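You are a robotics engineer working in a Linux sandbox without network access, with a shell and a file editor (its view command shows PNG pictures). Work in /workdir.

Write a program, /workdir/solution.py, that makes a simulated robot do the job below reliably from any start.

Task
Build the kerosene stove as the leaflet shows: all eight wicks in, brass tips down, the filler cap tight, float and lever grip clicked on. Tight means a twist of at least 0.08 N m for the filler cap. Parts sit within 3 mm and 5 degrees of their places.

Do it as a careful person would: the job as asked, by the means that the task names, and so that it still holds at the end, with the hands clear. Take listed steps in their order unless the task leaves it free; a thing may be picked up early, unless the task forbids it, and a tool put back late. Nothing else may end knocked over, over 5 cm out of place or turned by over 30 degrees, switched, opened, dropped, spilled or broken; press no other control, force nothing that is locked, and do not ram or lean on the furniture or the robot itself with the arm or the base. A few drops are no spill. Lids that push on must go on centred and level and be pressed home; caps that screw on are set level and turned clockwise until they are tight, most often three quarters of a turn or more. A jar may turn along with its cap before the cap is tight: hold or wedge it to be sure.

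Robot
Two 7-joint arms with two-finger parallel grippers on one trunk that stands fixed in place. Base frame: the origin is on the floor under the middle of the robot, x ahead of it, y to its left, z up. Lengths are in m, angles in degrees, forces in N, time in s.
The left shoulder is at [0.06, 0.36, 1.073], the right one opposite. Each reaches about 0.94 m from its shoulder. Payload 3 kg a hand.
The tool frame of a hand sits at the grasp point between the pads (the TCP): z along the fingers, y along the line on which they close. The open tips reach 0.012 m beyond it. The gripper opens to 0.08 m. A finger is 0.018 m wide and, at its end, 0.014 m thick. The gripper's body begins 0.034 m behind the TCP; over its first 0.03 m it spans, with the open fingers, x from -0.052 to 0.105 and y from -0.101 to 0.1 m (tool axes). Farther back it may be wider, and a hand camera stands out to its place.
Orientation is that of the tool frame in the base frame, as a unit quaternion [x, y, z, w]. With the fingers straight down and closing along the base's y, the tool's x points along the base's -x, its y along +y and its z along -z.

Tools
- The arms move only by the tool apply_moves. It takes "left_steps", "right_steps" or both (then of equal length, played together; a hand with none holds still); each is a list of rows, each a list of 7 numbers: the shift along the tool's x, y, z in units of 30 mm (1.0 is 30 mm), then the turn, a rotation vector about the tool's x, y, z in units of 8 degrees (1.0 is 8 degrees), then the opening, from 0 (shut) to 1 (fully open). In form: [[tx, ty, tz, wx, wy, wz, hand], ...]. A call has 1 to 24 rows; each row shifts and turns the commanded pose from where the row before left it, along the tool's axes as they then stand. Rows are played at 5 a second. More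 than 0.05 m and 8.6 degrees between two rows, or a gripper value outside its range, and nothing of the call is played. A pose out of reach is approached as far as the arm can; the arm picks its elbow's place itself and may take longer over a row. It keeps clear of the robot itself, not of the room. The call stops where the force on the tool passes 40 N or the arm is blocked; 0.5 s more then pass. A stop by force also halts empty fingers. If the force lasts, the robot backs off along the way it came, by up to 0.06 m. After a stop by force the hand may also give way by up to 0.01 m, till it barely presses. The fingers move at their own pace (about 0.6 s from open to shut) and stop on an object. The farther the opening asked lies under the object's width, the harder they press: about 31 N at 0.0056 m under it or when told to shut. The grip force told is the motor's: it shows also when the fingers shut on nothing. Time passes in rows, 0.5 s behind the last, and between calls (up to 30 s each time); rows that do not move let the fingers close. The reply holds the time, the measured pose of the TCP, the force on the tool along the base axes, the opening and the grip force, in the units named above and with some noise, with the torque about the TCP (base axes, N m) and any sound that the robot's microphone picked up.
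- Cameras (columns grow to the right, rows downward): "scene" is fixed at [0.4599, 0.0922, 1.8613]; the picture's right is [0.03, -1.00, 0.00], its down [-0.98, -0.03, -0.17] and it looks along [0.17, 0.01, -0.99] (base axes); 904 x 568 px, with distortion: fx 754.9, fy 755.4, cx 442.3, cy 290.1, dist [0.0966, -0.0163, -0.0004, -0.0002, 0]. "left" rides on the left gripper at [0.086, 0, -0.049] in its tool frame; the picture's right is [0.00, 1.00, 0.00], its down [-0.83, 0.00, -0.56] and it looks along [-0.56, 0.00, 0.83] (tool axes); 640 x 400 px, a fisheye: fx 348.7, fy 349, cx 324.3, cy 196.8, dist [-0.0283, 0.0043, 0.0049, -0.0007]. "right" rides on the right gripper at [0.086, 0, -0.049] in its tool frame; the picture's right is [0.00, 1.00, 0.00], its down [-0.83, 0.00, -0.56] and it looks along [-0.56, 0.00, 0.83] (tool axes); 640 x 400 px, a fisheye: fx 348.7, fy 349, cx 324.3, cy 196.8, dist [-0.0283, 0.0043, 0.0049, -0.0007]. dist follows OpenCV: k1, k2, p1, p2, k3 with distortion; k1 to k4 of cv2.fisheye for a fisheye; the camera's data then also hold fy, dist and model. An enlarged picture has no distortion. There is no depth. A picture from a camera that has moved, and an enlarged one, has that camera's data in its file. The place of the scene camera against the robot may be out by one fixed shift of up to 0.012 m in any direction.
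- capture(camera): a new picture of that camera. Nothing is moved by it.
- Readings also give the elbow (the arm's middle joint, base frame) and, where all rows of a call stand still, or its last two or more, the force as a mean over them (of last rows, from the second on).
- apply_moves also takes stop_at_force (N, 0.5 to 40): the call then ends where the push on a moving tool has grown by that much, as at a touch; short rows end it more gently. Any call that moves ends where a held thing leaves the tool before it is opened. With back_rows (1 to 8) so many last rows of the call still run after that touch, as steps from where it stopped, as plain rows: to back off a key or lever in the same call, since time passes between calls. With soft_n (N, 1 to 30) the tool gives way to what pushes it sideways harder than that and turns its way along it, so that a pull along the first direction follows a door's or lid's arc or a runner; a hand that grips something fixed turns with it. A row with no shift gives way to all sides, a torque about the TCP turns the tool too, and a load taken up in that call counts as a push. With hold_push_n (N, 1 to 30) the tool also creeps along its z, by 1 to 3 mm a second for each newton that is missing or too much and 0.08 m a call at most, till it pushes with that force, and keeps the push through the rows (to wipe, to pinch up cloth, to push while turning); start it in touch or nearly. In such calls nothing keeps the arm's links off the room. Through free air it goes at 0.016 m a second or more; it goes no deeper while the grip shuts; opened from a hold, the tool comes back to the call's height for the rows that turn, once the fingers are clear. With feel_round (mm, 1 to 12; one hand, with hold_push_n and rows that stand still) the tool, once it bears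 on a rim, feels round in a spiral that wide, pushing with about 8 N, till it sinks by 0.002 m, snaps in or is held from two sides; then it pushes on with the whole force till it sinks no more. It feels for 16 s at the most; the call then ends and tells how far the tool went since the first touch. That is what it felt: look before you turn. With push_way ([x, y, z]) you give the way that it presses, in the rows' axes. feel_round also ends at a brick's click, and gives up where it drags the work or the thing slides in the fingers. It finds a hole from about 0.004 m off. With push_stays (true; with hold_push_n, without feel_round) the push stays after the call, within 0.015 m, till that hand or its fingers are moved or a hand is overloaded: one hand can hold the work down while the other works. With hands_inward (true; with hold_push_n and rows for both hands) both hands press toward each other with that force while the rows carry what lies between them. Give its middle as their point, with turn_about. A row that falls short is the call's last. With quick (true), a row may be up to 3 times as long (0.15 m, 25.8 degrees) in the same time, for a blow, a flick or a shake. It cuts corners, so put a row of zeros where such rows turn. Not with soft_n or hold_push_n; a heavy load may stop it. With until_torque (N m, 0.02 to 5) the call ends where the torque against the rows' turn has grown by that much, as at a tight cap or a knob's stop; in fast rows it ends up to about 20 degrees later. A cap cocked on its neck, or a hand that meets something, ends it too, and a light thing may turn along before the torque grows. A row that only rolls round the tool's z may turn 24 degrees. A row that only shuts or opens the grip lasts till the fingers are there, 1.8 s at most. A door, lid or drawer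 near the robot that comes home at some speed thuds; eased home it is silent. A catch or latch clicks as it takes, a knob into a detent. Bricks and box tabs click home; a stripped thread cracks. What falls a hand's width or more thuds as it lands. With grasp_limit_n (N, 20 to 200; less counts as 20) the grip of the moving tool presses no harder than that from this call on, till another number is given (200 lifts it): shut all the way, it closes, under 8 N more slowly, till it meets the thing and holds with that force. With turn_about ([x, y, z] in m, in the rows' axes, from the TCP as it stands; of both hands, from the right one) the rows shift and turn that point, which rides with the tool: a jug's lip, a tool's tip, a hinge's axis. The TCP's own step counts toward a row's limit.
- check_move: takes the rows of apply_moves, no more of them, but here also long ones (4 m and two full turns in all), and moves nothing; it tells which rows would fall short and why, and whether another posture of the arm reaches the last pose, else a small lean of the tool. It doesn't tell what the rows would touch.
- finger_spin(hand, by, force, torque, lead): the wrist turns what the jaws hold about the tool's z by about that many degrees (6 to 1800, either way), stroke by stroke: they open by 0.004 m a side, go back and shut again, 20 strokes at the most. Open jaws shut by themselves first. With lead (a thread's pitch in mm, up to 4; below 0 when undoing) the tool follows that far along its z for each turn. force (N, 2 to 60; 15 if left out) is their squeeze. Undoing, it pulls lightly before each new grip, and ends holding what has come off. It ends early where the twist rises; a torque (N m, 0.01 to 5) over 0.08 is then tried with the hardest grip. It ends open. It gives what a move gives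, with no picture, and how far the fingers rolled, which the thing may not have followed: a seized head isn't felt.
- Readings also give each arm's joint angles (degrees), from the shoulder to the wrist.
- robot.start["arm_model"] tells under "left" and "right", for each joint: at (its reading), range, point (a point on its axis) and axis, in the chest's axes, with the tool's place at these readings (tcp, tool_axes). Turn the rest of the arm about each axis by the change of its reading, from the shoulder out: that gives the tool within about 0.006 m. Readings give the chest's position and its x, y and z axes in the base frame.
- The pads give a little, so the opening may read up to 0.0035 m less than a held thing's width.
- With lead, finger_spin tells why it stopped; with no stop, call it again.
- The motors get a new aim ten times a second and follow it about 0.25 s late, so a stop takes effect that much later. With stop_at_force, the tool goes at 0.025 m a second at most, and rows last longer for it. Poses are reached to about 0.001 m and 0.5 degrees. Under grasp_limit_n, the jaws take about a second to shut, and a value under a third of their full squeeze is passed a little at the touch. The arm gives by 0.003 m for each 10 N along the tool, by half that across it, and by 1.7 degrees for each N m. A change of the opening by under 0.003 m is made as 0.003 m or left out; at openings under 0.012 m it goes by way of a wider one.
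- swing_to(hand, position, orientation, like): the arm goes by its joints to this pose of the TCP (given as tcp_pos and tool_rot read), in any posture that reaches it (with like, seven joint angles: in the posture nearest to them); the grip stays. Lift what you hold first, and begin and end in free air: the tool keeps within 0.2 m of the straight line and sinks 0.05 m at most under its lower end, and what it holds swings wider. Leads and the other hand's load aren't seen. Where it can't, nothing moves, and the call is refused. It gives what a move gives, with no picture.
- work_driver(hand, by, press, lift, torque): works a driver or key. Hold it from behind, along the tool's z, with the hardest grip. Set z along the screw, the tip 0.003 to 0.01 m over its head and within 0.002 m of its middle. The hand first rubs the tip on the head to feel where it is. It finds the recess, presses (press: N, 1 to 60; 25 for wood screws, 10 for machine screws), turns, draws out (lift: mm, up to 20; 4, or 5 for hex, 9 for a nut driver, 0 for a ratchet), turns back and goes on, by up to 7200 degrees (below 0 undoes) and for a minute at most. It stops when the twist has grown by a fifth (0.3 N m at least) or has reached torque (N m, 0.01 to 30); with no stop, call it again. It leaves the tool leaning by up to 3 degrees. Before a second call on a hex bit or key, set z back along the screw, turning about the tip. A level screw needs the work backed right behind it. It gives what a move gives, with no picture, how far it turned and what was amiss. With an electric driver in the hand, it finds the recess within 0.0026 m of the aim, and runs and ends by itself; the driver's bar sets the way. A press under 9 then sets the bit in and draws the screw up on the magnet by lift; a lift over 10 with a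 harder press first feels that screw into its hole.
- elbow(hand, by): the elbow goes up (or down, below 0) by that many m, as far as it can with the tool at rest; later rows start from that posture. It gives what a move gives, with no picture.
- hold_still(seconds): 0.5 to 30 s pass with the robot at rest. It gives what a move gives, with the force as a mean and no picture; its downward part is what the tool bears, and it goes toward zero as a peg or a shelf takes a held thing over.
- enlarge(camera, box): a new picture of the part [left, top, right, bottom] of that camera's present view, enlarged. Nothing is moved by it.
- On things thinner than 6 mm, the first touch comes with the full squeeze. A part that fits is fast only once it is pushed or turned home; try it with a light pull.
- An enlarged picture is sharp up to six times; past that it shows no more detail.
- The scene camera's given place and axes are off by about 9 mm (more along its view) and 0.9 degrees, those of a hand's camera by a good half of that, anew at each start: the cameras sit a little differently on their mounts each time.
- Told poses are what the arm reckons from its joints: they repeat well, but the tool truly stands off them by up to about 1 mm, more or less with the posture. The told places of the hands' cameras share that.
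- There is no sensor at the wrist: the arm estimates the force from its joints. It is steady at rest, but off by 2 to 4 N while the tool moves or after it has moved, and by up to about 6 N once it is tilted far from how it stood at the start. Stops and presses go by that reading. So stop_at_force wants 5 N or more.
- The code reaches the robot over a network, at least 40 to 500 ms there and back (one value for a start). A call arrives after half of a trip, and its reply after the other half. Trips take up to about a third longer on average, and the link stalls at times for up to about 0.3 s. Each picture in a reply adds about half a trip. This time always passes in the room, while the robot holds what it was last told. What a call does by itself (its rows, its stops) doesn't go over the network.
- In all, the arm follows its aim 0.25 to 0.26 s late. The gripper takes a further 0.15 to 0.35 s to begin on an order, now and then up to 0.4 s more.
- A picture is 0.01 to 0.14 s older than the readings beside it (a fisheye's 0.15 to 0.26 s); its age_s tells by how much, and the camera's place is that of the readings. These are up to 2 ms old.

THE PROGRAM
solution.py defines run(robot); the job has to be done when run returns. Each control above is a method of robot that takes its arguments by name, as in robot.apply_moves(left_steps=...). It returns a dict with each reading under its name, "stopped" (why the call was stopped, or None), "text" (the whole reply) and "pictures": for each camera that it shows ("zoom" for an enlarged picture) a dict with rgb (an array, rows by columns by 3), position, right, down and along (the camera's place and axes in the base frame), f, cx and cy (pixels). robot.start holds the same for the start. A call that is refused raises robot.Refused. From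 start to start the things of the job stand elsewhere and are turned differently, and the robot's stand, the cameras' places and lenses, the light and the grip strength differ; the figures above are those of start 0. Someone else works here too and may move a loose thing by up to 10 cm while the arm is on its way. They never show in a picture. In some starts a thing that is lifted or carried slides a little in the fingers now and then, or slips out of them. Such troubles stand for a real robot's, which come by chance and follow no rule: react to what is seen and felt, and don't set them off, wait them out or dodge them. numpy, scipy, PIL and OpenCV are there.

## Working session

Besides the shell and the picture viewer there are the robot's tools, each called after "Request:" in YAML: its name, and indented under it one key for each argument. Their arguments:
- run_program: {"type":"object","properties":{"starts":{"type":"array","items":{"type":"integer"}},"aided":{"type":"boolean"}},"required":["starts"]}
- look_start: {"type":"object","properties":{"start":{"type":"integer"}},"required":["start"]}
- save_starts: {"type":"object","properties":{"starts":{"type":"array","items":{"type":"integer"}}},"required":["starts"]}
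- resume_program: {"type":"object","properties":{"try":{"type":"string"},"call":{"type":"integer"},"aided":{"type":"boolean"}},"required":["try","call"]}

Start 0 reads:
t: 0.0
left_tcp_pos: [0.4021, 0.3606, 1.0241]
left_tool_rot: [-0.001, 1.0, 0.0, 0.0]
left_wrist_force: [0.0, 0.0, 0.0]
left_torque: [0.0, 0.0, 0.0]
left_gripper_width: 0.08
left_gripper_force: 0.2
left_joint angles: [-4.0, -34.2, 4.0, 158.6, 2.7, 55.5, -2.2]
left_elbow: [-0.0491, 0.347, 1.381]
right_tcp_pos: [0.4091, -0.0362, 1.0501]
right_tool_rot: [0.0, 1.0, 0.0, 0.0]
right_wrist_force: [0.0, 0.0, 0.0]
right_torque: [0.0, 0.0, 0.0]
right_gripper_width: 0.08
right_gripper_force: 0.0
right_joint angles: [36.8, -10.9, 5.8, 134.1, 1.3, 56.8, 41.9]
right_elbow: [0.0719, -0.3409, 1.399]
chest position: [-0.0, 0.0002, 1.073]
chest axes: [[1.0, 0.0, 0.0], [0.0, 1.0, 0.0], [0.0, 0.0, 1.0]]
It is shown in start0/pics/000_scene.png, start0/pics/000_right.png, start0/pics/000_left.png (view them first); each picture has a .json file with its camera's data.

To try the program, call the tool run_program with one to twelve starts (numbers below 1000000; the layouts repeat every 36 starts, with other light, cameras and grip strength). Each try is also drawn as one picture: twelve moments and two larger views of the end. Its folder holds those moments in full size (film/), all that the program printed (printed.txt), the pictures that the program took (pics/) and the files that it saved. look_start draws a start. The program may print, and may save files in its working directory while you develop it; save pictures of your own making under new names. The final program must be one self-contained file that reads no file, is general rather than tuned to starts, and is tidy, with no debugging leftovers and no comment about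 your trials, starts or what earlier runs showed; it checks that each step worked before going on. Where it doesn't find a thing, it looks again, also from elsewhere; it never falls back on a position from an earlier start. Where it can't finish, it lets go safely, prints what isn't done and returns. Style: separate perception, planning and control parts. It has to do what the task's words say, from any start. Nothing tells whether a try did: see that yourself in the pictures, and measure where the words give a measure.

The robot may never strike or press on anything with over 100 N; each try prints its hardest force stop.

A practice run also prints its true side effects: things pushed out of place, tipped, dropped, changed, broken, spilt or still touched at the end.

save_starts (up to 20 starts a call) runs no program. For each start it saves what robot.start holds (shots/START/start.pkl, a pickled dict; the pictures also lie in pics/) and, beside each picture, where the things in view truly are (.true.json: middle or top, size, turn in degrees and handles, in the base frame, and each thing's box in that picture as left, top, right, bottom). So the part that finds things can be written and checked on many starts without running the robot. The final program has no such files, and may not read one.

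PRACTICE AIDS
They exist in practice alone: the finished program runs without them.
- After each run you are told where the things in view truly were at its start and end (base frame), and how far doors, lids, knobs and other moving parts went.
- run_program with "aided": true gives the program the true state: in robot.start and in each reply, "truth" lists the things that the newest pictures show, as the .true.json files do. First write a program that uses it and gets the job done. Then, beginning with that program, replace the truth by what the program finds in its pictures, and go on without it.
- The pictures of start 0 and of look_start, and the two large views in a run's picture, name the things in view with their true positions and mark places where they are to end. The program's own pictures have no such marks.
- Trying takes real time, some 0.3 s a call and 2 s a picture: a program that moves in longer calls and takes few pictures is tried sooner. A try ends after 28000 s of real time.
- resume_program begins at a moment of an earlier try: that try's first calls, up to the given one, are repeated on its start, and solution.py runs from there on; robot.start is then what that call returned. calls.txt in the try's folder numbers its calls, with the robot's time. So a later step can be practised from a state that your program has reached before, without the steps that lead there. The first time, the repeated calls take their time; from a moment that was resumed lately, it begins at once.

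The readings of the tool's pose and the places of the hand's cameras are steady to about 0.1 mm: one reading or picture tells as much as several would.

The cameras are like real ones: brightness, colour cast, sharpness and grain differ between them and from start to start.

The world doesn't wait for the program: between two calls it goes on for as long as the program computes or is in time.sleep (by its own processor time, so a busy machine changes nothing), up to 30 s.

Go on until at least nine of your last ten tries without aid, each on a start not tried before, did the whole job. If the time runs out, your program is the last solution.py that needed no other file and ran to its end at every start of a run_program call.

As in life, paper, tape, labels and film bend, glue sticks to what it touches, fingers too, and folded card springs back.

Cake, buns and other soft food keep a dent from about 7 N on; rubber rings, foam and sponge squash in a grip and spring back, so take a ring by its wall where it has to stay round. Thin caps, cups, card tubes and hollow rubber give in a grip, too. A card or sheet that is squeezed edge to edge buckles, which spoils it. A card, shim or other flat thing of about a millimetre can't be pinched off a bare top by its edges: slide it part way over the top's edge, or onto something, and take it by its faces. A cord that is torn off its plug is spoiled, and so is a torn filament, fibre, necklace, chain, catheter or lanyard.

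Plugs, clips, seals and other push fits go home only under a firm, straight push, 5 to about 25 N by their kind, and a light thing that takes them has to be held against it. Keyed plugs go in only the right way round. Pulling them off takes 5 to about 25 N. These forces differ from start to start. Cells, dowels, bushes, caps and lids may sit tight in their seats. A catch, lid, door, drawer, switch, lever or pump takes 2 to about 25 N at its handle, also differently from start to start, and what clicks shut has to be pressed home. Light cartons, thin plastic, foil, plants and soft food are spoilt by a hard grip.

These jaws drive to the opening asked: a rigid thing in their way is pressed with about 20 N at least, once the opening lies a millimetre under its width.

```bash
cd /workdir; ls -laR . | head -50; cat start0/pics/*.json; nproc; python3 -c "import numpy, scipy, cv2, PIL; print(numpy.__version__, scipy.__version__, cv2.__version__, PIL.__version__)"
```

```text
.:
total 16
drwxr-xr-x  4 agent agent 4096 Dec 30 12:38 .
drwxr-xr-x 22 root  root  4096 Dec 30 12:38 ..
drwxr-xr-x  2 agent agent 4096 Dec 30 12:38 pics
drwxr-xr-x  3 agent agent 4096 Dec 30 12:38 start0

./pics:
total 8
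drwxr-xr-x 2 agent agent 4096 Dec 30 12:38 .
drwxr-xr-x 4 agent agent 4096 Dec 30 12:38 ..

./start0:
total 12
drwxr-xr-x 3 agent agent 4096 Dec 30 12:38 .
drwxr-xr-x 4 agent agent 4096 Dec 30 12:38 ..
drwxr-xr-x 2 agent agent 4096 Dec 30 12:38 pics

./start0/pics:
total 1528
drwxr-xr-x 2 agent agent   4096 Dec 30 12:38 .
drwxr-xr-x 3 agent agent   4096 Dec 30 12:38 ..
-rw-r--r-- 1 agent agent    271 Jan  1  1970 000_left.json
-rw-r--r-- 1 agent agent 363707 Jan  1  1970 000_left.png
-rw-r--r-- 1 agent agent    271 Jan  1  1970 000_right.json
-rw-r--r-- 1 agent agent 368020 Jan  1  1970 000_right.png
-rw-r--r-- 1 agent agent    278 Jan  1  1970 000_scene.json
-rw-r--r-- 1 agent agent 808606 Jan  1  1970 000_scene.png
{"position": [0.316, 0.3608, 1.0736], "right": [-0.002, 1.0, -0.0003], "down": [0.8272, 0.0018, 0.5618], "along": [0.5618, 0.0009, -0.8272], "f": 348.7, "cx": 324.3, "cy": 196.8, "fy": 349.0, "dist": [-0.0283, 0.0043, 0.0049, -0.0007], "model": "fisheye", "age_s": 0.161}{"position": [0.3243, -0.0364, 1.0991], "right": [-0.0013, 1.0, -0.0], "down": [0.8272, 0.0011, 0.5619], "along": [0.5619, 0.0007, -0.8272], "f": 348.7, "cx": 324.3, "cy": 196.8, "fy": 349.0, "dist": [-0.0283, 0.0043, 0.0049, -0.0007], "model": "fisheye", "age_s": 0.199}{"position": [0.4599, 0.0922, 1.8613], "right": [0.0316, -0.9995, 0.0], "down": [-0.9849, -0.0312, -0.1702], "along": [0.1701, 0.0054, -0.9854], "f": 754.9, "cx": 442.3, "cy": 290.1, "fy": 755.4, "dist": [0.0966, -0.0163, -0.0004, -0.0002, 0], "model": "radial", "age_s": 0.085}2
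2.3.5 1.16.1 4.12.0 12.3.0
```

View /workdir/start0/pics/000_scene.png

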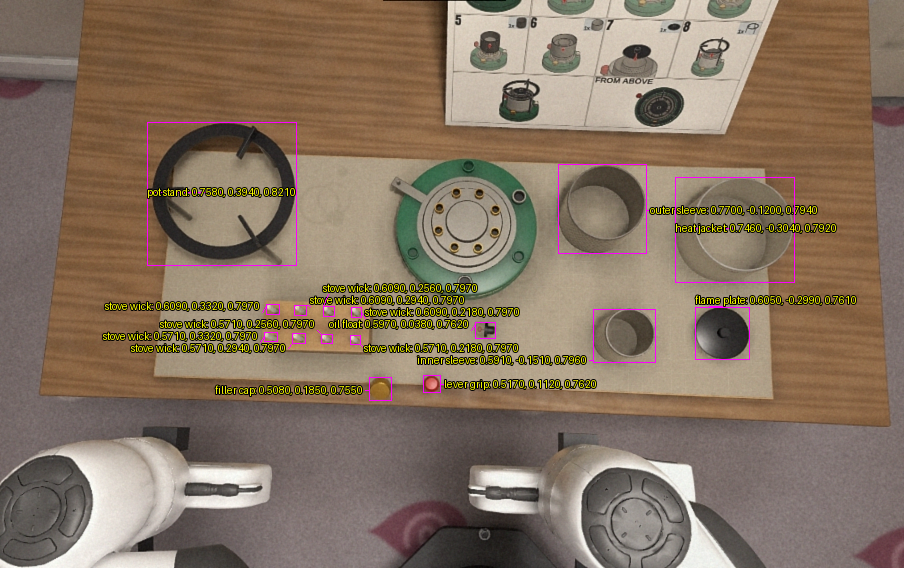

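View /workdir/start0/pics/000_right.png

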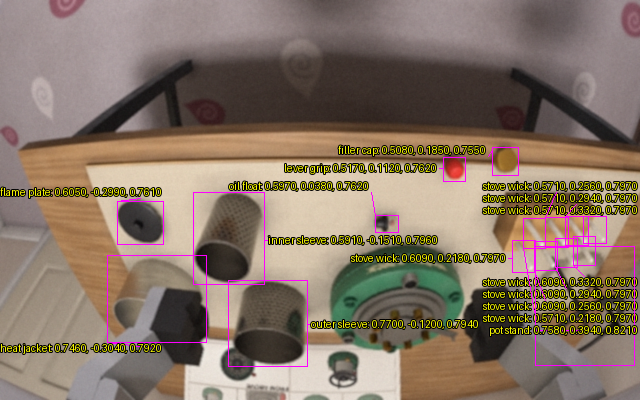

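View /workdir/start0/pics/000_left.png

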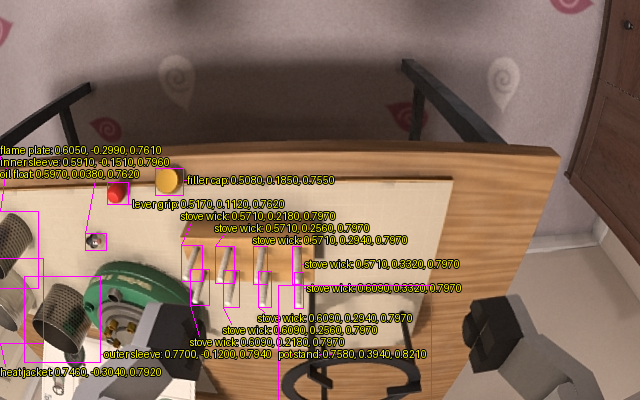

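Request:
save_starts:
  starts: [0,1,2,3,4,5,6,7,8,9,10,11,12,13,14,15,16,17,18,19]

```text
shots/0: start.pkl, pics/000_scene.true.json, pics/000_right.true.json, pics/000_left.true.json
shots/1: start.pkl, pics/000_scene.true.json, pics/000_right.true.json, pics/000_left.true.json
shots/2: start.pkl, pics/000_scene.true.json, pics/000_right.true.json, pics/000_left.true.json
shots/3: start.pkl, pics/000_scene.true.json, pics/000_right.true.json, pics/000_left.true.json
shots/4: start.pkl, pics/000_scene.true.json, pics/000_right.true.json, pics/000_left.true.json
shots/5: start.pkl, pics/000_scene.true.json, pics/000_right.true.json, pics/000_left.true.json
shots/6: start.pkl, pics/000_scene.true.json, pics/000_right.true.json, pics/000_left.true.json
shots/7: start.pkl, pics/000_scene.true.json, pics/000_right.true.json, pics/000_left.true.json
shots/8: start.pkl, pics/000_scene.true.json, pics/000_right.true.json, pics/000_left.true.json
shots/9: start.pkl, pics/000_scene.true.json, pics/000_right.true.json, pics/000_left.true.json
shots/10: start.pkl, pics/000_scene.true.json, pics/000_right.true.json, pics/000_left.true.json
shots/11: start.pkl, pics/000_scene.true.json, pics/000_right.true.json, pics/000_left.true.json
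shots/12: start.pkl, pics/000_scene.true.json, pics/000_right.true.json, pics/000_left.true.json
shots/13: start.pkl, pics/000_scene.true.json, pics/000_right.true.json, pics/000_left.true.json
shots/14: start.pkl, pics/000_scene.true.json, pics/000_right.true.json, pics/000_left.true.json
shots/15: start.pkl, pics/000_scene.true.json, pics/000_right.true.json, pics/000_left.true.json
shots/16: start.pkl, pics/000_scene.true.json, pics/000_right.true.json, pics/000_left.true.json
shots/17: start.pkl, pics/000_scene.true.json, pics/000_right.true.json, pics/000_left.true.json
shots/18: start.pkl, pics/000_scene.true.json, pics/000_right.true.json, pics/000_left.true.json
shots/19: start.pkl, pics/000_scene.true.json, pics/000_right.true.json, pics/000_left.true.json
```

Request:
look_start:
  start: 1

```text
t: 0.0
left_tcp_pos: [0.5014, 0.3155, 1.0755]
left_tool_rot: [0.0, 1.0, 0.0, 0.0]
left_wrist_force: [0.0, 0.0, 0.0]
left_torque: [0.0, 0.0, 0.0]
left_gripper_width: 0.08
left_gripper_force: 0.0
left_joint angles: [2.3, -18.1, 3.2, 137.4, 1.1, 60.6, 4.8]
left_elbow: [0.04, 0.3559, 1.3989]
right_tcp_pos: [0.5211, -0.1046, 1.0168]
right_tool_rot: [0.0, 1.0, 0.0, 0.0]
right_wrist_force: [0.0, 0.0, 0.0]
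right_torque: [0.0, 0.0, 0.0]
right_gripper_width: 0.08
right_gripper_force: 0.1
right_joint angles: [21.3, 0.0, 7.6, 126.9, 0.0, 53.0, 29.0]
right_elbow: [0.1319, -0.3201, 1.3891]
chest position: [0.0, 0.0001, 1.073]
chest axes: [[1.0, 0.0, 0.0], [0.0, 1.0, 0.0], [0.0, 0.0, 1.0]]
pictures: runs/002_start1/pics/000_scene.png, runs/002_start1/pics/000_right.png, runs/002_start1/pics/000_left.png
```

```bash
cd /workdir; ls -R shots/0 runs; cat shots/0/pics/000_scene.true.json; python3 -c "
import pickle
s=pickle.load(open('shots/0/start.pkl','rb'))
for k,v in s.items():
    if k=='pictures':
        for c,p in v.items(): print(c,{a:(b if a!='rgb' else b.shape) for a,b in p.items()})
    else: print(k,repr(v))
"
```

```text
runs:
002_start1

runs/002_start1:
pics

runs/002_start1/pics:
000_left.json
000_left.png
000_right.json
000_right.png
000_scene.json
000_scene.png

shots/0:
pics
start.pkl

shots/0/pics:
000_left.json
000_left.png
000_left.true.json
000_right.json
000_right.png
000_right.true.json
000_scene.json
000_scene.png
000_scene.true.json
{"time_s": 0.0, "things": [{"name": "stove wick", "centre": [0.571, 0.332, 0.797], "size": [0.007, 0.007, 0.092], "yaw": -90.0, "tilt": 0, "foot_top_z": [0.751, 0.843], "box": [264, 332, 277, 341]}, {"name": "stove wick", "centre": [0.609, 0.332, 0.797], "size": [0.007, 0.007, 0.092], "yaw": -90.0, "tilt": 0, "foot_top_z": [0.751, 0.843], "box": [266, 304, 279, 314]}, {"name": "stove wick", "centre": [0.571, 0.294, 0.797], "size": [0.007, 0.007, 0.092], "yaw": -90.0, "tilt": 0, "foot_top_z": [0.751, 0.843], "box": [292, 333, 305, 343]}, {"name": "stove wick", "centre": [0.609, 0.294, 0.797], "size": [0.007, 0.007, 0.092], "yaw": -90.0, "tilt": 0, "foot_top_z": [0.751, 0.843], "box": [294, 305, 306, 315]}, {"name": "stove wick",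 "centre": [0.571, 0.256, 0.797], "size": [0.007, 0.007, 0.092], "yaw": -90.0, "tilt": 0, "foot_top_z": [0.751, 0.843], "box": [321, 334, 332, 343]}, {"name": "stove wick", "centre": [0.609, 0.256, 0.797], "size": [0.007, 0.007, 0.092], "yaw": -90.0, "tilt": 0, "foot_top_z": [0.751, 0.843], "box": [323, 306, 334, 316]}, {"name": "stove wick", "centre": [0.571, 0.218, 0.797], "size": [0.007, 0.007, 0.092], "yaw": -90.0, "tilt": 0, "foot_top_z": [0.751, 0.843], "box": [350, 335, 360, 344]}, {"name": "stove wick", "centre": [0.609, 0.218, 0.797], "size": [0.007, 0.007, 0.092], "yaw": -90.0, "tilt": 0, "foot_top_z": [0.751, 0.843], "box": [351, 307, 361, 317]}, {"name": "inner sleeve", "centre": [0.591, -0.151, 0.796], "size": [0.065, 0.065, 0.09], "yaw": 88.0, "tilt": 0, "foot_top_z": [0.751, 0.841], "box": [593, 309, 655, 362]}, {"name": "outer sleeve", "centre": [0.77, -0.12, 0.794], "size": [0.105, 0.105, 0.087], "yaw": -90.0, "tilt": 0, "foot_top_z": [0.751, 0.838], "box": [558, 164, 646, 253]}, {"name": "heat jacket", "centre": [0.746, -0.304, 0.792], "size": [0.131, 0.131, 0.082], "yaw": -176.0, "tilt": 0, "foot_top_z": [0.751, 0.833], "box": [675, 177, 794, 282]}, {"name": "flame plate", "centre": [0.605, -0.299, 0.761], "size": [0.074, 0.074, 0.02], "yaw": 145.0, "tilt": 0, "foot_top_z": [0.751, 0.771], "box": [695, 307, 749, 359]}, {"name": "pot stand", "centre": [0.758, 0.394, 0.821], "size": [0.186, 0.184, 0.14], "yaw": 126.0, "tilt": 0, "foot_top_z": [0.751, 0.891], "box": [147, 122, 296, 265]}, {"name": "filler cap", "centre": [0.508, 0.185, 0.755], "size": [0.03, 0.03, 0.014], "yaw": -94.0, "tilt": 37, "foot_top_z": [0.739, 0.77], "box": [369, 377, 391, 400]}, {"name": "oil float", "centre": [0.597, 0.038, 0.762], "size": [0.022, 0.022, 0.028], "yaw": 86.0, "tilt":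 96, "foot_top_z": [0.75, 0.774], "box": [475, 322, 495, 338]}, {"name": "lever grip", "centre": [0.517, 0.112, 0.762], "size": [0.023, 0.023, 0.023], "yaw": 22.0, "tilt": 0, "foot_top_z": [0.751, 0.774], "box": [423, 375, 440, 392]}]}stopped None
text 't: 0.0\nleft_tcp_pos: [0.4021, 0.3606, 1.0241]\nleft_tool_rot: [-0.001, 1.0, 0.0, 0.0]\nleft_wrist_force: [0.0, 0.0, 0.0]\nleft_torque: [0.0, 0.0, 0.0]\nleft_gripper_width: 0.08\nleft_gripper_force: 0.2\nleft_joint angles: [-4.0, -34.2, 4.0, 158.6, 2.7, 55.5, -2.2]\nleft_elbow: [-0.0491, 0.347, 1.381]\nright_tcp_pos: [0.4091, -0.0362, 1.0501]\nright_tool_rot: [0.0, 1.0, 0.0, 0.0]\nright_wrist_force: [0.0, 0.0, 0.0]\nright_torque: [0.0, 0.0, 0.0]\nright_gripper_width: 0.08\nright_gripper_force: 0.0\nright_joint angles: [36.8, -10.9, 5.8, 134.1, 1.3, 56.8, 41.9]\nright_elbow: [0.0719, -0.3409, 1.399]\nchest position: [-0.0, 0.0002, 1.073]\nchest axes: [[1.0, 0.0, 0.0], [0.0, 1.0, 0.0], [0.0, 0.0, 1.0]]'
t 0.0
left_tcp_pos [0.4021, 0.3606, 1.0241]
left_tool_rot [-0.001, 1.0, 0.0, 0.0]
left_wrist_force [0.0, 0.0, 0.0]
left_torque [0.0, 0.0, 0.0]
left_gripper_width 0.08
left_gripper_force 0.2
left_joint angles [-4.0, -34.2, 4.0, 158.6, 2.7, 55.5, -2.2]
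left_elbow [-0.0491, 0.347, 1.381]
right_tcp_pos [0.4091, -0.0362, 1.0501]
right_tool_rot [0.0, 1.0, 0.0, 0.0]
right_wrist_force [0.0, 0.0, 0.0]
right_torque [0.0, 0.0, 0.0]
right_gripper_width 0.08
right_gripper_force 0.0
right_joint angles [36.8, -10.9, 5.8, 134.1, 1.3, 56.8, 41.9]
right_elbow [0.0719, -0.3409, 1.399]
chest position [-0.0, 0.0002, 1.073]
chest axes [[1.0, 0.0, 0.0], [0.0, 1.0, 0.0], [0.0, 0.0, 1.0]]
scene {'position': array([0.4599, 0.0922, 1.8613]), 'right': array([ 0.0316, -0.9995,  0.    ]), 'down': array([-0.9849, -0.0312, -0.1702]), 'along': array([ 0.1701,  0.0054, -0.9854]), 'f': 754.9, 'cx': 442.3, 'cy': 290.1, 'fy': 755.4, 'dist': array([ 0.0966, -0.0163, -0.0004, -0.0002,  0.    ]), 'model': 'radial', 'age_s': 0.085, 'rgb': (568, 904, 3)}
right {'position': array([ 0.3243, -0.0364,  1.0991]), 'right': array([-0.0013,  1.    , -0.    ]), 'down': array([0.8272, 0.0011, 0.5619]), 'along': array([ 5.619e-01,  7.000e-04, -8.272e-01]), 'f': 348.7, 'cx': 324.3, 'cy': 196.8, 'fy': 349.0, 'dist': array([-0.0283,  0.0043,  0.0049, -0.0007]), 'model': 'fisheye', 'age_s': 0.199, 'rgb': (400, 640, 3)}
left {'position': array([0.316 , 0.3608, 1.0736]), 'right': array([-2.e-03,  1.e+00, -3.e-04]), 'down': array([0.8272, 0.0018, 0.5618]), 'along': array([ 0.5618,  0.0009, -0.8272]), 'f': 348.7, 'cx': 324.3, 'cy': 196.8, 'fy': 349.0, 'dist': array([-0.0283,  0.0043,  0.0049, -0.0007]), 'model': 'fisheye', 'age_s': 0.161, 'rgb': (400, 640, 3)}
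arm_model {'left': {'at': [-4.01, -34.2, 3.98, 158.64, 2.72, 55.5, -2.19], 'range': [[-164.0, 164.0], [-99.0, 99.0], [-164.0, 164.0], [6.0, 174.0], [-164.0, 164.0], [-33.0, 179.0], [-209.0, 119.0]], 'point': [[0.06, 0.36, 0.0], [0.06, 0.36, 0.0], [-0.1172, 0.3476, 0.2614], [-0.0489, 0.3466, 0.3076], [0.3142, 0.357, 0.1582], [0.3142, 0.357, 0.1582], [0.4022, 0.3605, 0.0512]], 'axis': [[0.0, 0.0, -1.0], [-0.0699, 0.9976, 0.0], [0.5607, 0.0393, -0.8271], [-0.0125, 0.9992, 0.039], [-0.8237, -0.0324, 0.5661], [-0.0394, 0.9992, -0.0001], [-0.0003, 0.0001, 1.0]], 'slides': [False, False, False, False, False, False, False], 'tcp': [0.4022, 0.3605, -0.0488], 'tool_axes': [[-1.0, -0.0012, -0.0003], [-0.0012, 1.0, -0.0001], [0.0003, -0.0001, -1.0]]}, 'right': {'at': [36.85, -10.87, 5.84, 134.07, 1.31, 56.77, 41.85], 'range': [[-164.0, 164.0], [-99.0, 99.0], [-164.0, 164.0], [6.0, 174.0], [-164.0, 164.0], [-33.0, 179.0], [-209.0, 119.0]], 'point': [[0.06, -0.36, 0.0], [0.06, -0.36, 0.0], [0.0123, -0.3957, 0.3103], [0.0718, -0.3407, 0.3258], [0.3434, -0.0948, 0.1843], [0.3434, -0.0948, 0.1843], [0.4089, -0.0361, 0.0772]], 'axis': [[0.0, 0.0, 1.0], [-0.5997, 0.8002, 0.0], [-0.1509, -0.1131, 0.9821], [-0.6765, 0.7362, -0.0192], [0.6229, 0.5581, -0.5482], [-0.6673, 0.7448, 0.0], [-0.0002, -0.0002, -1.0]], 'slides': [False, False, False, False, False, False, False], 'tcp': [0.4089, -0.0361, -0.0228], 'tool_axes': [[-1.0, -0.0002, 0.0002], [-0.0002, 1.0, -0.0002], [-0.0002, -0.0002, -1.0]]}}
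```

View /workdir/runs/002_start1/pics/000_scene.png

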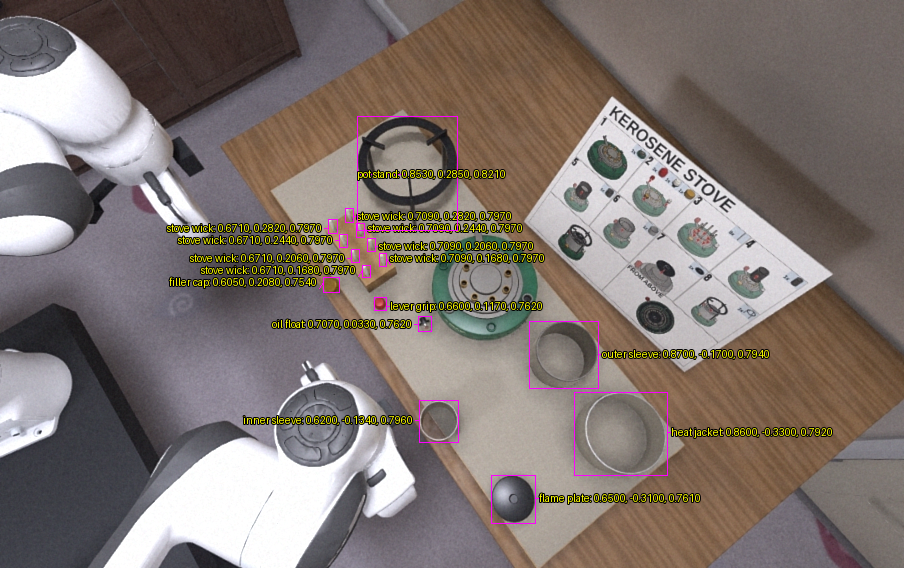

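Request:
save_starts:
  starts: [20,21,22,23,24,25,26,27,28,29,30,31,32,33,34,35]

```text
shots/20: start.pkl, pics/000_scene.true.json, pics/000_right.true.json, pics/000_left.true.json
shots/21: start.pkl, pics/000_scene.true.json, pics/000_right.true.json, pics/000_left.true.json
shots/22: start.pkl, pics/000_scene.true.json, pics/000_right.true.json, pics/000_left.true.json
shots/23: start.pkl, pics/000_scene.true.json, pics/000_right.true.json, pics/000_left.true.json
shots/24: start.pkl, pics/000_scene.true.json, pics/000_right.true.json, pics/000_left.true.json
shots/25: start.pkl, pics/000_scene.true.json, pics/000_right.true.json, pics/000_left.true.json
shots/26: start.pkl, pics/000_scene.true.json, pics/000_right.true.json, pics/000_left.true.json
shots/27: start.pkl, pics/000_scene.true.json, pics/000_right.true.json, pics/000_left.true.json
shots/28: start.pkl, pics/000_scene.true.json, pics/000_right.true.json, pics/000_left.true.json
shots/29: start.pkl, pics/000_scene.true.json, pics/000_right.true.json, pics/000_left.true.json
shots/30: start.pkl, pics/000_scene.true.json, pics/000_right.true.json, pics/000_left.true.json
shots/31: start.pkl, pics/000_scene.true.json, pics/000_right.true.json, pics/000_left.true.json
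shots/32: start.pkl, pics/000_scene.true.json, pics/000_right.true.json, pics/000_left.true.json
shots/33: start.pkl, pics/000_scene.true.json, pics/000_right.true.json, pics/000_left.true.json
shots/34: start.pkl, pics/000_scene.true.json, pics/000_right.true.json, pics/000_left.true.json
shots/35: start.pkl, pics/000_scene.true.json, pics/000_right.true.json, pics/000_left.true.json
```

```bash
cd /workdir; mkdir -p tmp; cat > sheet.py <<'E'
import pickle,sys,numpy as np,cv2
from PIL import Image
def load(s): return pickle.load(open(f'/workdir/shots/{s}/start.pkl','rb'))
for k in range(0,36,6):
    ims=[]
    for s in range(k,k+6):
        try: im=load(s)['pictures']['scene']['rgb'].copy()
        except Exception as e: im=np.zeros((568,904,3),np.uint8)
        im=cv2.resize(im,(904,568))
        cv2.putText(im,str(s),(10,30),0,1,(255,255,0),2); ims.append(im)
    Image.fromarray(np.vstack([np.hstack(ims[i:i+2]) for i in (0,2,4)])).save(f'tmp/sheet{k}.png')
E
python3 sheet.py; python3 - <<'E'
import pickle,json
for s in range(36):
    try: st=pickle.load(open(f'/workdir/shots/{s}/start.pkl','rb'))
    except: continue
    p=st['pictures']['scene']
    print(s,p['rgb'].shape,p['position'],p['along'].round(2),round(p['f']),st['pictures']['left']['f'],st['pictures']['left']['rgb'].shape,st['left_tcp_pos'],st['right_tcp_pos'],st['chest position'])
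E
```

```text
0 (568, 904, 3) [0.4599 0.0922 1.8613] [ 0.17  0.01 -0.99] 755 348.7 (400, 640, 3) [0.4021, 0.3606, 1.0241] [0.4091, -0.0362, 1.0501] [-0.0, 0.0002, 1.073]
1 (568, 904, 3) [ 0.5734 -0.1933  1.7821] [ 0.18  0.24 -0.95] 539 348.7 (400, 640, 3) [0.5014, 0.3155, 1.0755] [0.5211, -0.1046, 1.0168] [0.0, 0.0001, 1.073]
2 (568, 904, 3) [0.4706 0.2467 1.7675] [ 0.23 -0.3  -0.93] 585 348.7 (400, 640, 3) [0.5044, 0.2482, 1.0246] [0.5863, -0.2234, 1.0583] [-0.0001, -0.0001, 1.073]
3 (568, 904, 3) [ 0.3503 -0.2669  2.1496] [ 0.25  0.2  -0.95] 755 348.7 (400, 640, 3) [0.5366, 0.311, 1.0203] [0.4065, -0.0565, 1.1125] [-0.0002, 0.0001, 1.073]
4 (568, 904, 3) [0.112  0.0726 2.1214] [ 0.32 -0.05 -0.95] 755 348.7 (400, 640, 3) [0.59, 0.3662, 1.0541] [0.5216, -0.1332, 1.1179] [0.0, 0.0003, 1.073]
5 (568, 904, 3) [0.3259 0.1372 1.7995] [ 0.35 -0.03 -0.93] 675 348.7 (400, 640, 3) [0.484, 0.3891, 1.0276] [0.5684, -0.1495, 1.0943] [-0.0, -0.0, 1.073]
6 (568, 904, 3) [0.0058 0.9107 2.1053] [ 0.36 -0.58 -0.73] 755 348.7 (400, 640, 3) [0.5094, 0.1647, 1.0202] [0.6346, -0.2054, 1.0718] [-0.0001, -0.0002, 1.0729]
7 (568, 904, 3) [0.2939 0.0572 1.7962] [ 0.3  -0.12 -0.95] 538 348.7 (400, 640, 3) [0.5605, 0.2462, 1.0768] [0.4498, -0.2655, 1.1188] [-0.0, -0.0, 1.0731]
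8 (568, 904, 3) [ 0.5161 -0.1955  1.8476] [ 0.22  0.14 -0.97] 628 348.7 (400, 640, 3) [0.5931, 0.3652, 1.045] [0.6241, -0.1459, 1.0552] [0.0, 0.0, 1.073]
9 (568, 904, 3) [ 0.5278 -0.0583  1.8426] [ 0.19  0.16 -0.97] 657 348.7 (400, 640, 3) [0.4329, 0.3936, 1.025] [0.4835, -0.037, 1.0268] [0.0001, -0.0, 1.0729]
10 (568, 904, 3) [0.1875 1.0521 2.1551] [ 0.26 -0.59 -0.76] 755 348.7 (400, 640, 3) [0.5859, 0.3451, 1.0514] [0.6579, -0.0625, 1.1246] [-0.0, -0.0001, 1.073]
11 (568, 904, 3) [0.0895 0.183  2.083 ] [ 0.29 -0.13 -0.95] 755 348.7 (400, 640, 3) [0.5884, 0.375, 1.1131] [0.6516, -0.2144, 1.0862] [0.0, 0.0001, 1.0731]
12 (568, 904, 3) [0.3986 0.2581 1.9786] [ 0.3  -0.14 -0.94] 686 348.7 (400, 640, 3) [0.323, 0.6875, 1.0313] [0.5833, -0.1239, 1.0503] [-0.0, 0.0001, 1.073]
13 (568, 904, 3) [ 0.3051 -0.6498  1.565 ] [ 0.26  0.61 -0.75] 591 348.7 (400, 640, 3) [0.4691, 0.378, 1.0681] [0.5505, -0.1468, 1.1136] [0.0, -0.0, 1.0731]
14 (568, 904, 3) [0.3648 0.2436 1.8101] [ 0.33 -0.18 -0.93] 616 348.7 (400, 640, 3) [0.4243, 0.3527, 1.0261] [0.5608, -0.1284, 1.0811] [-0.0001, 0.0001, 1.0729]
15 (568, 904, 3) [ 0.51   -0.0703  1.8092] [ 0.15  0.01 -0.99] 664 348.7 (400, 640, 3) [0.5247, 0.2091, 1.0589] [0.5435, -0.1835, 1.0979] [0.0, -0.0, 1.073]
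16 (568, 904, 3) [0.3766 0.0248 1.8512] [ 0.21  0.01 -0.98] 648 348.7 (400, 640, 3) [0.5066, 0.3358, 1.1092] [0.5116, -0.1728, 1.0309] [0.0, 0.0, 1.0731]
17 (568, 904, 3) [0.4798 0.2603 1.7802] [ 0.27 -0.18 -0.95] 556 348.7 (400, 640, 3) [0.5064, 0.3799, 1.0292] [0.5394, -0.1128, 1.0481] [-0.0, 0.0, 1.073]
18 (568, 904, 3) [ 0.4817 -0.0232  1.8221] [ 0.15 -0.01 -0.99] 569 348.7 (400, 640, 3) [0.6556, 0.224, 1.0333] [0.5613, -0.2557, 1.0886] [-0.0003, -0.0, 1.073]
19 (568, 904, 3) [ 0.3426 -0.6002  1.4439] [ 0.37  0.67 -0.65] 615 348.7 (400, 640, 3) [0.488, 0.3697, 1.0738] [0.6085, -0.1754, 1.1139] [-0.0, -0.0, 1.0732]
20 (568, 904, 3) [0.4904 0.2348 1.8292] [ 0.24 -0.13 -0.96] 581 348.7 (400, 640, 3) [0.4545, 0.285, 1.0996] [0.6243, -0.132, 1.0669] [-0.0, -0.0, 1.0729]
21 (568, 904, 3) [ 0.169  -0.6984  1.3998] [ 0.53  0.64 -0.55] 721 348.7 (400, 640, 3) [0.5194, 0.2983, 1.0787] [0.5688, -0.1759, 1.0547] [-0.0003, -0.0001, 1.073]
22 (568, 904, 3) [ 0.2413 -0.3137  2.1052] [ 0.26  0.29 -0.92] 694 348.7 (400, 640, 3) [0.5451, 0.348, 1.1114] [0.5233, -0.0902, 1.1237] [0.0, -0.0001, 1.0729]
23 (568, 904, 3) [ 0.5174 -0.3619  1.7924] [ 0.2   0.37 -0.91] 512 348.7 (400, 640, 3) [0.4805, 0.2097, 1.0723] [0.4863, -0.1905, 1.1042] [0.0, -0.0002, 1.0731]
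24 (568, 904, 3) [ 0.1977 -0.3029  2.1988] [ 0.32  0.09 -0.94] 755 348.7 (400, 640, 3) [0.5245, 0.162, 1.0363] [0.4916, -0.2127, 1.0232] [-0.0002, -0.0001, 1.0729]
25 (568, 904, 3) [ 0.1418 -0.2829  2.1343] [ 0.37  0.13 -0.92] 755 348.7 (400, 640, 3) [0.4619, 0.2458, 1.068] [0.5197, -0.2011, 1.0244] [-0.0, 0.0001, 1.073]
26 (568, 904, 3) [ 0.0955 -0.1576  2.1299] [ 0.34  0.01 -0.94] 755 348.7 (400, 640, 3) [0.5128, 0.1754, 1.0699] [0.6298, -0.2917, 1.0651] [0.0, 0.0001, 1.0731]
27 (568, 904, 3) [ 0.2828 -0.1498  2.1652] [ 0.27  0.06 -0.96] 755 348.7 (400, 640, 3) [0.4827, 0.243, 1.0483] [0.6304, -0.2178, 1.0798] [0.0001, 0.0001, 1.073]
28 (568, 904, 3) [0.539  0.3045 1.8038] [ 0.2  -0.25 -0.95] 615 348.7 (400, 640, 3) [0.522, 0.2886, 1.0678] [0.6716, -0.0779, 1.1137] [0.0002, -0.0001, 1.0731]
29 (568, 904, 3) [ 0.2398 -0.1615  2.1329] [ 0.27  0.03 -0.96] 755 348.7 (400, 640, 3) [0.5068, 0.235, 1.1055] [0.5264, -0.1514, 1.0932] [-0.0003, 0.0001, 1.073]
30 (568, 904, 3) [ 0.3728 -0.0393  1.8677] [ 0.19  0.04 -0.98] 661 348.7 (400, 640, 3) [0.5511, 0.3314, 1.021] [0.5881, -0.1541, 1.0512] [-0.0002, -0.0, 1.073]
31 (568, 904, 3) [0.2534 0.1203 1.8114] [ 0.35 -0.09 -0.93] 590 348.7 (400, 640, 3) [0.5933, 0.2907, 1.0622] [0.5023, -0.2193, 1.063] [0.0001, 0.0001, 1.0728]
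32 (568, 904, 3) [0.461  0.0459 1.8593] [ 0.26  0.05 -0.97] 755 348.7 (400, 640, 3) [0.4714, 0.3614, 1.102] [0.4841, -0.0404, 1.0334] [0.0, -0.0001, 1.073]
33 (568, 904, 3) [-4.0000e-04 -1.0175e+00  1.7102e+00] [ 0.42  0.62 -0.67] 755 348.7 (400, 640, 3) [0.6249, 0.1932, 1.073] [0.5633, -0.2655, 1.0906] [0.0, -0.0, 1.0729]
34 (568, 904, 3) [ 0.4627 -0.1318  1.8687] [ 0.23  0.15 -0.96] 651 348.7 (400, 640, 3) [0.5944, 0.2981, 1.0868] [0.5568, -0.1194, 1.0798] [0.0, 0.0001, 1.0729]
35 (568, 904, 3) [0.1615 0.6319 1.3813] [ 0.61 -0.58 -0.54] 744 348.7 (400, 640, 3) [0.5653, 0.3877, 1.1219] [0.5629, -0.1307, 1.0545] [-0.0, -0.0001, 1.073]
```

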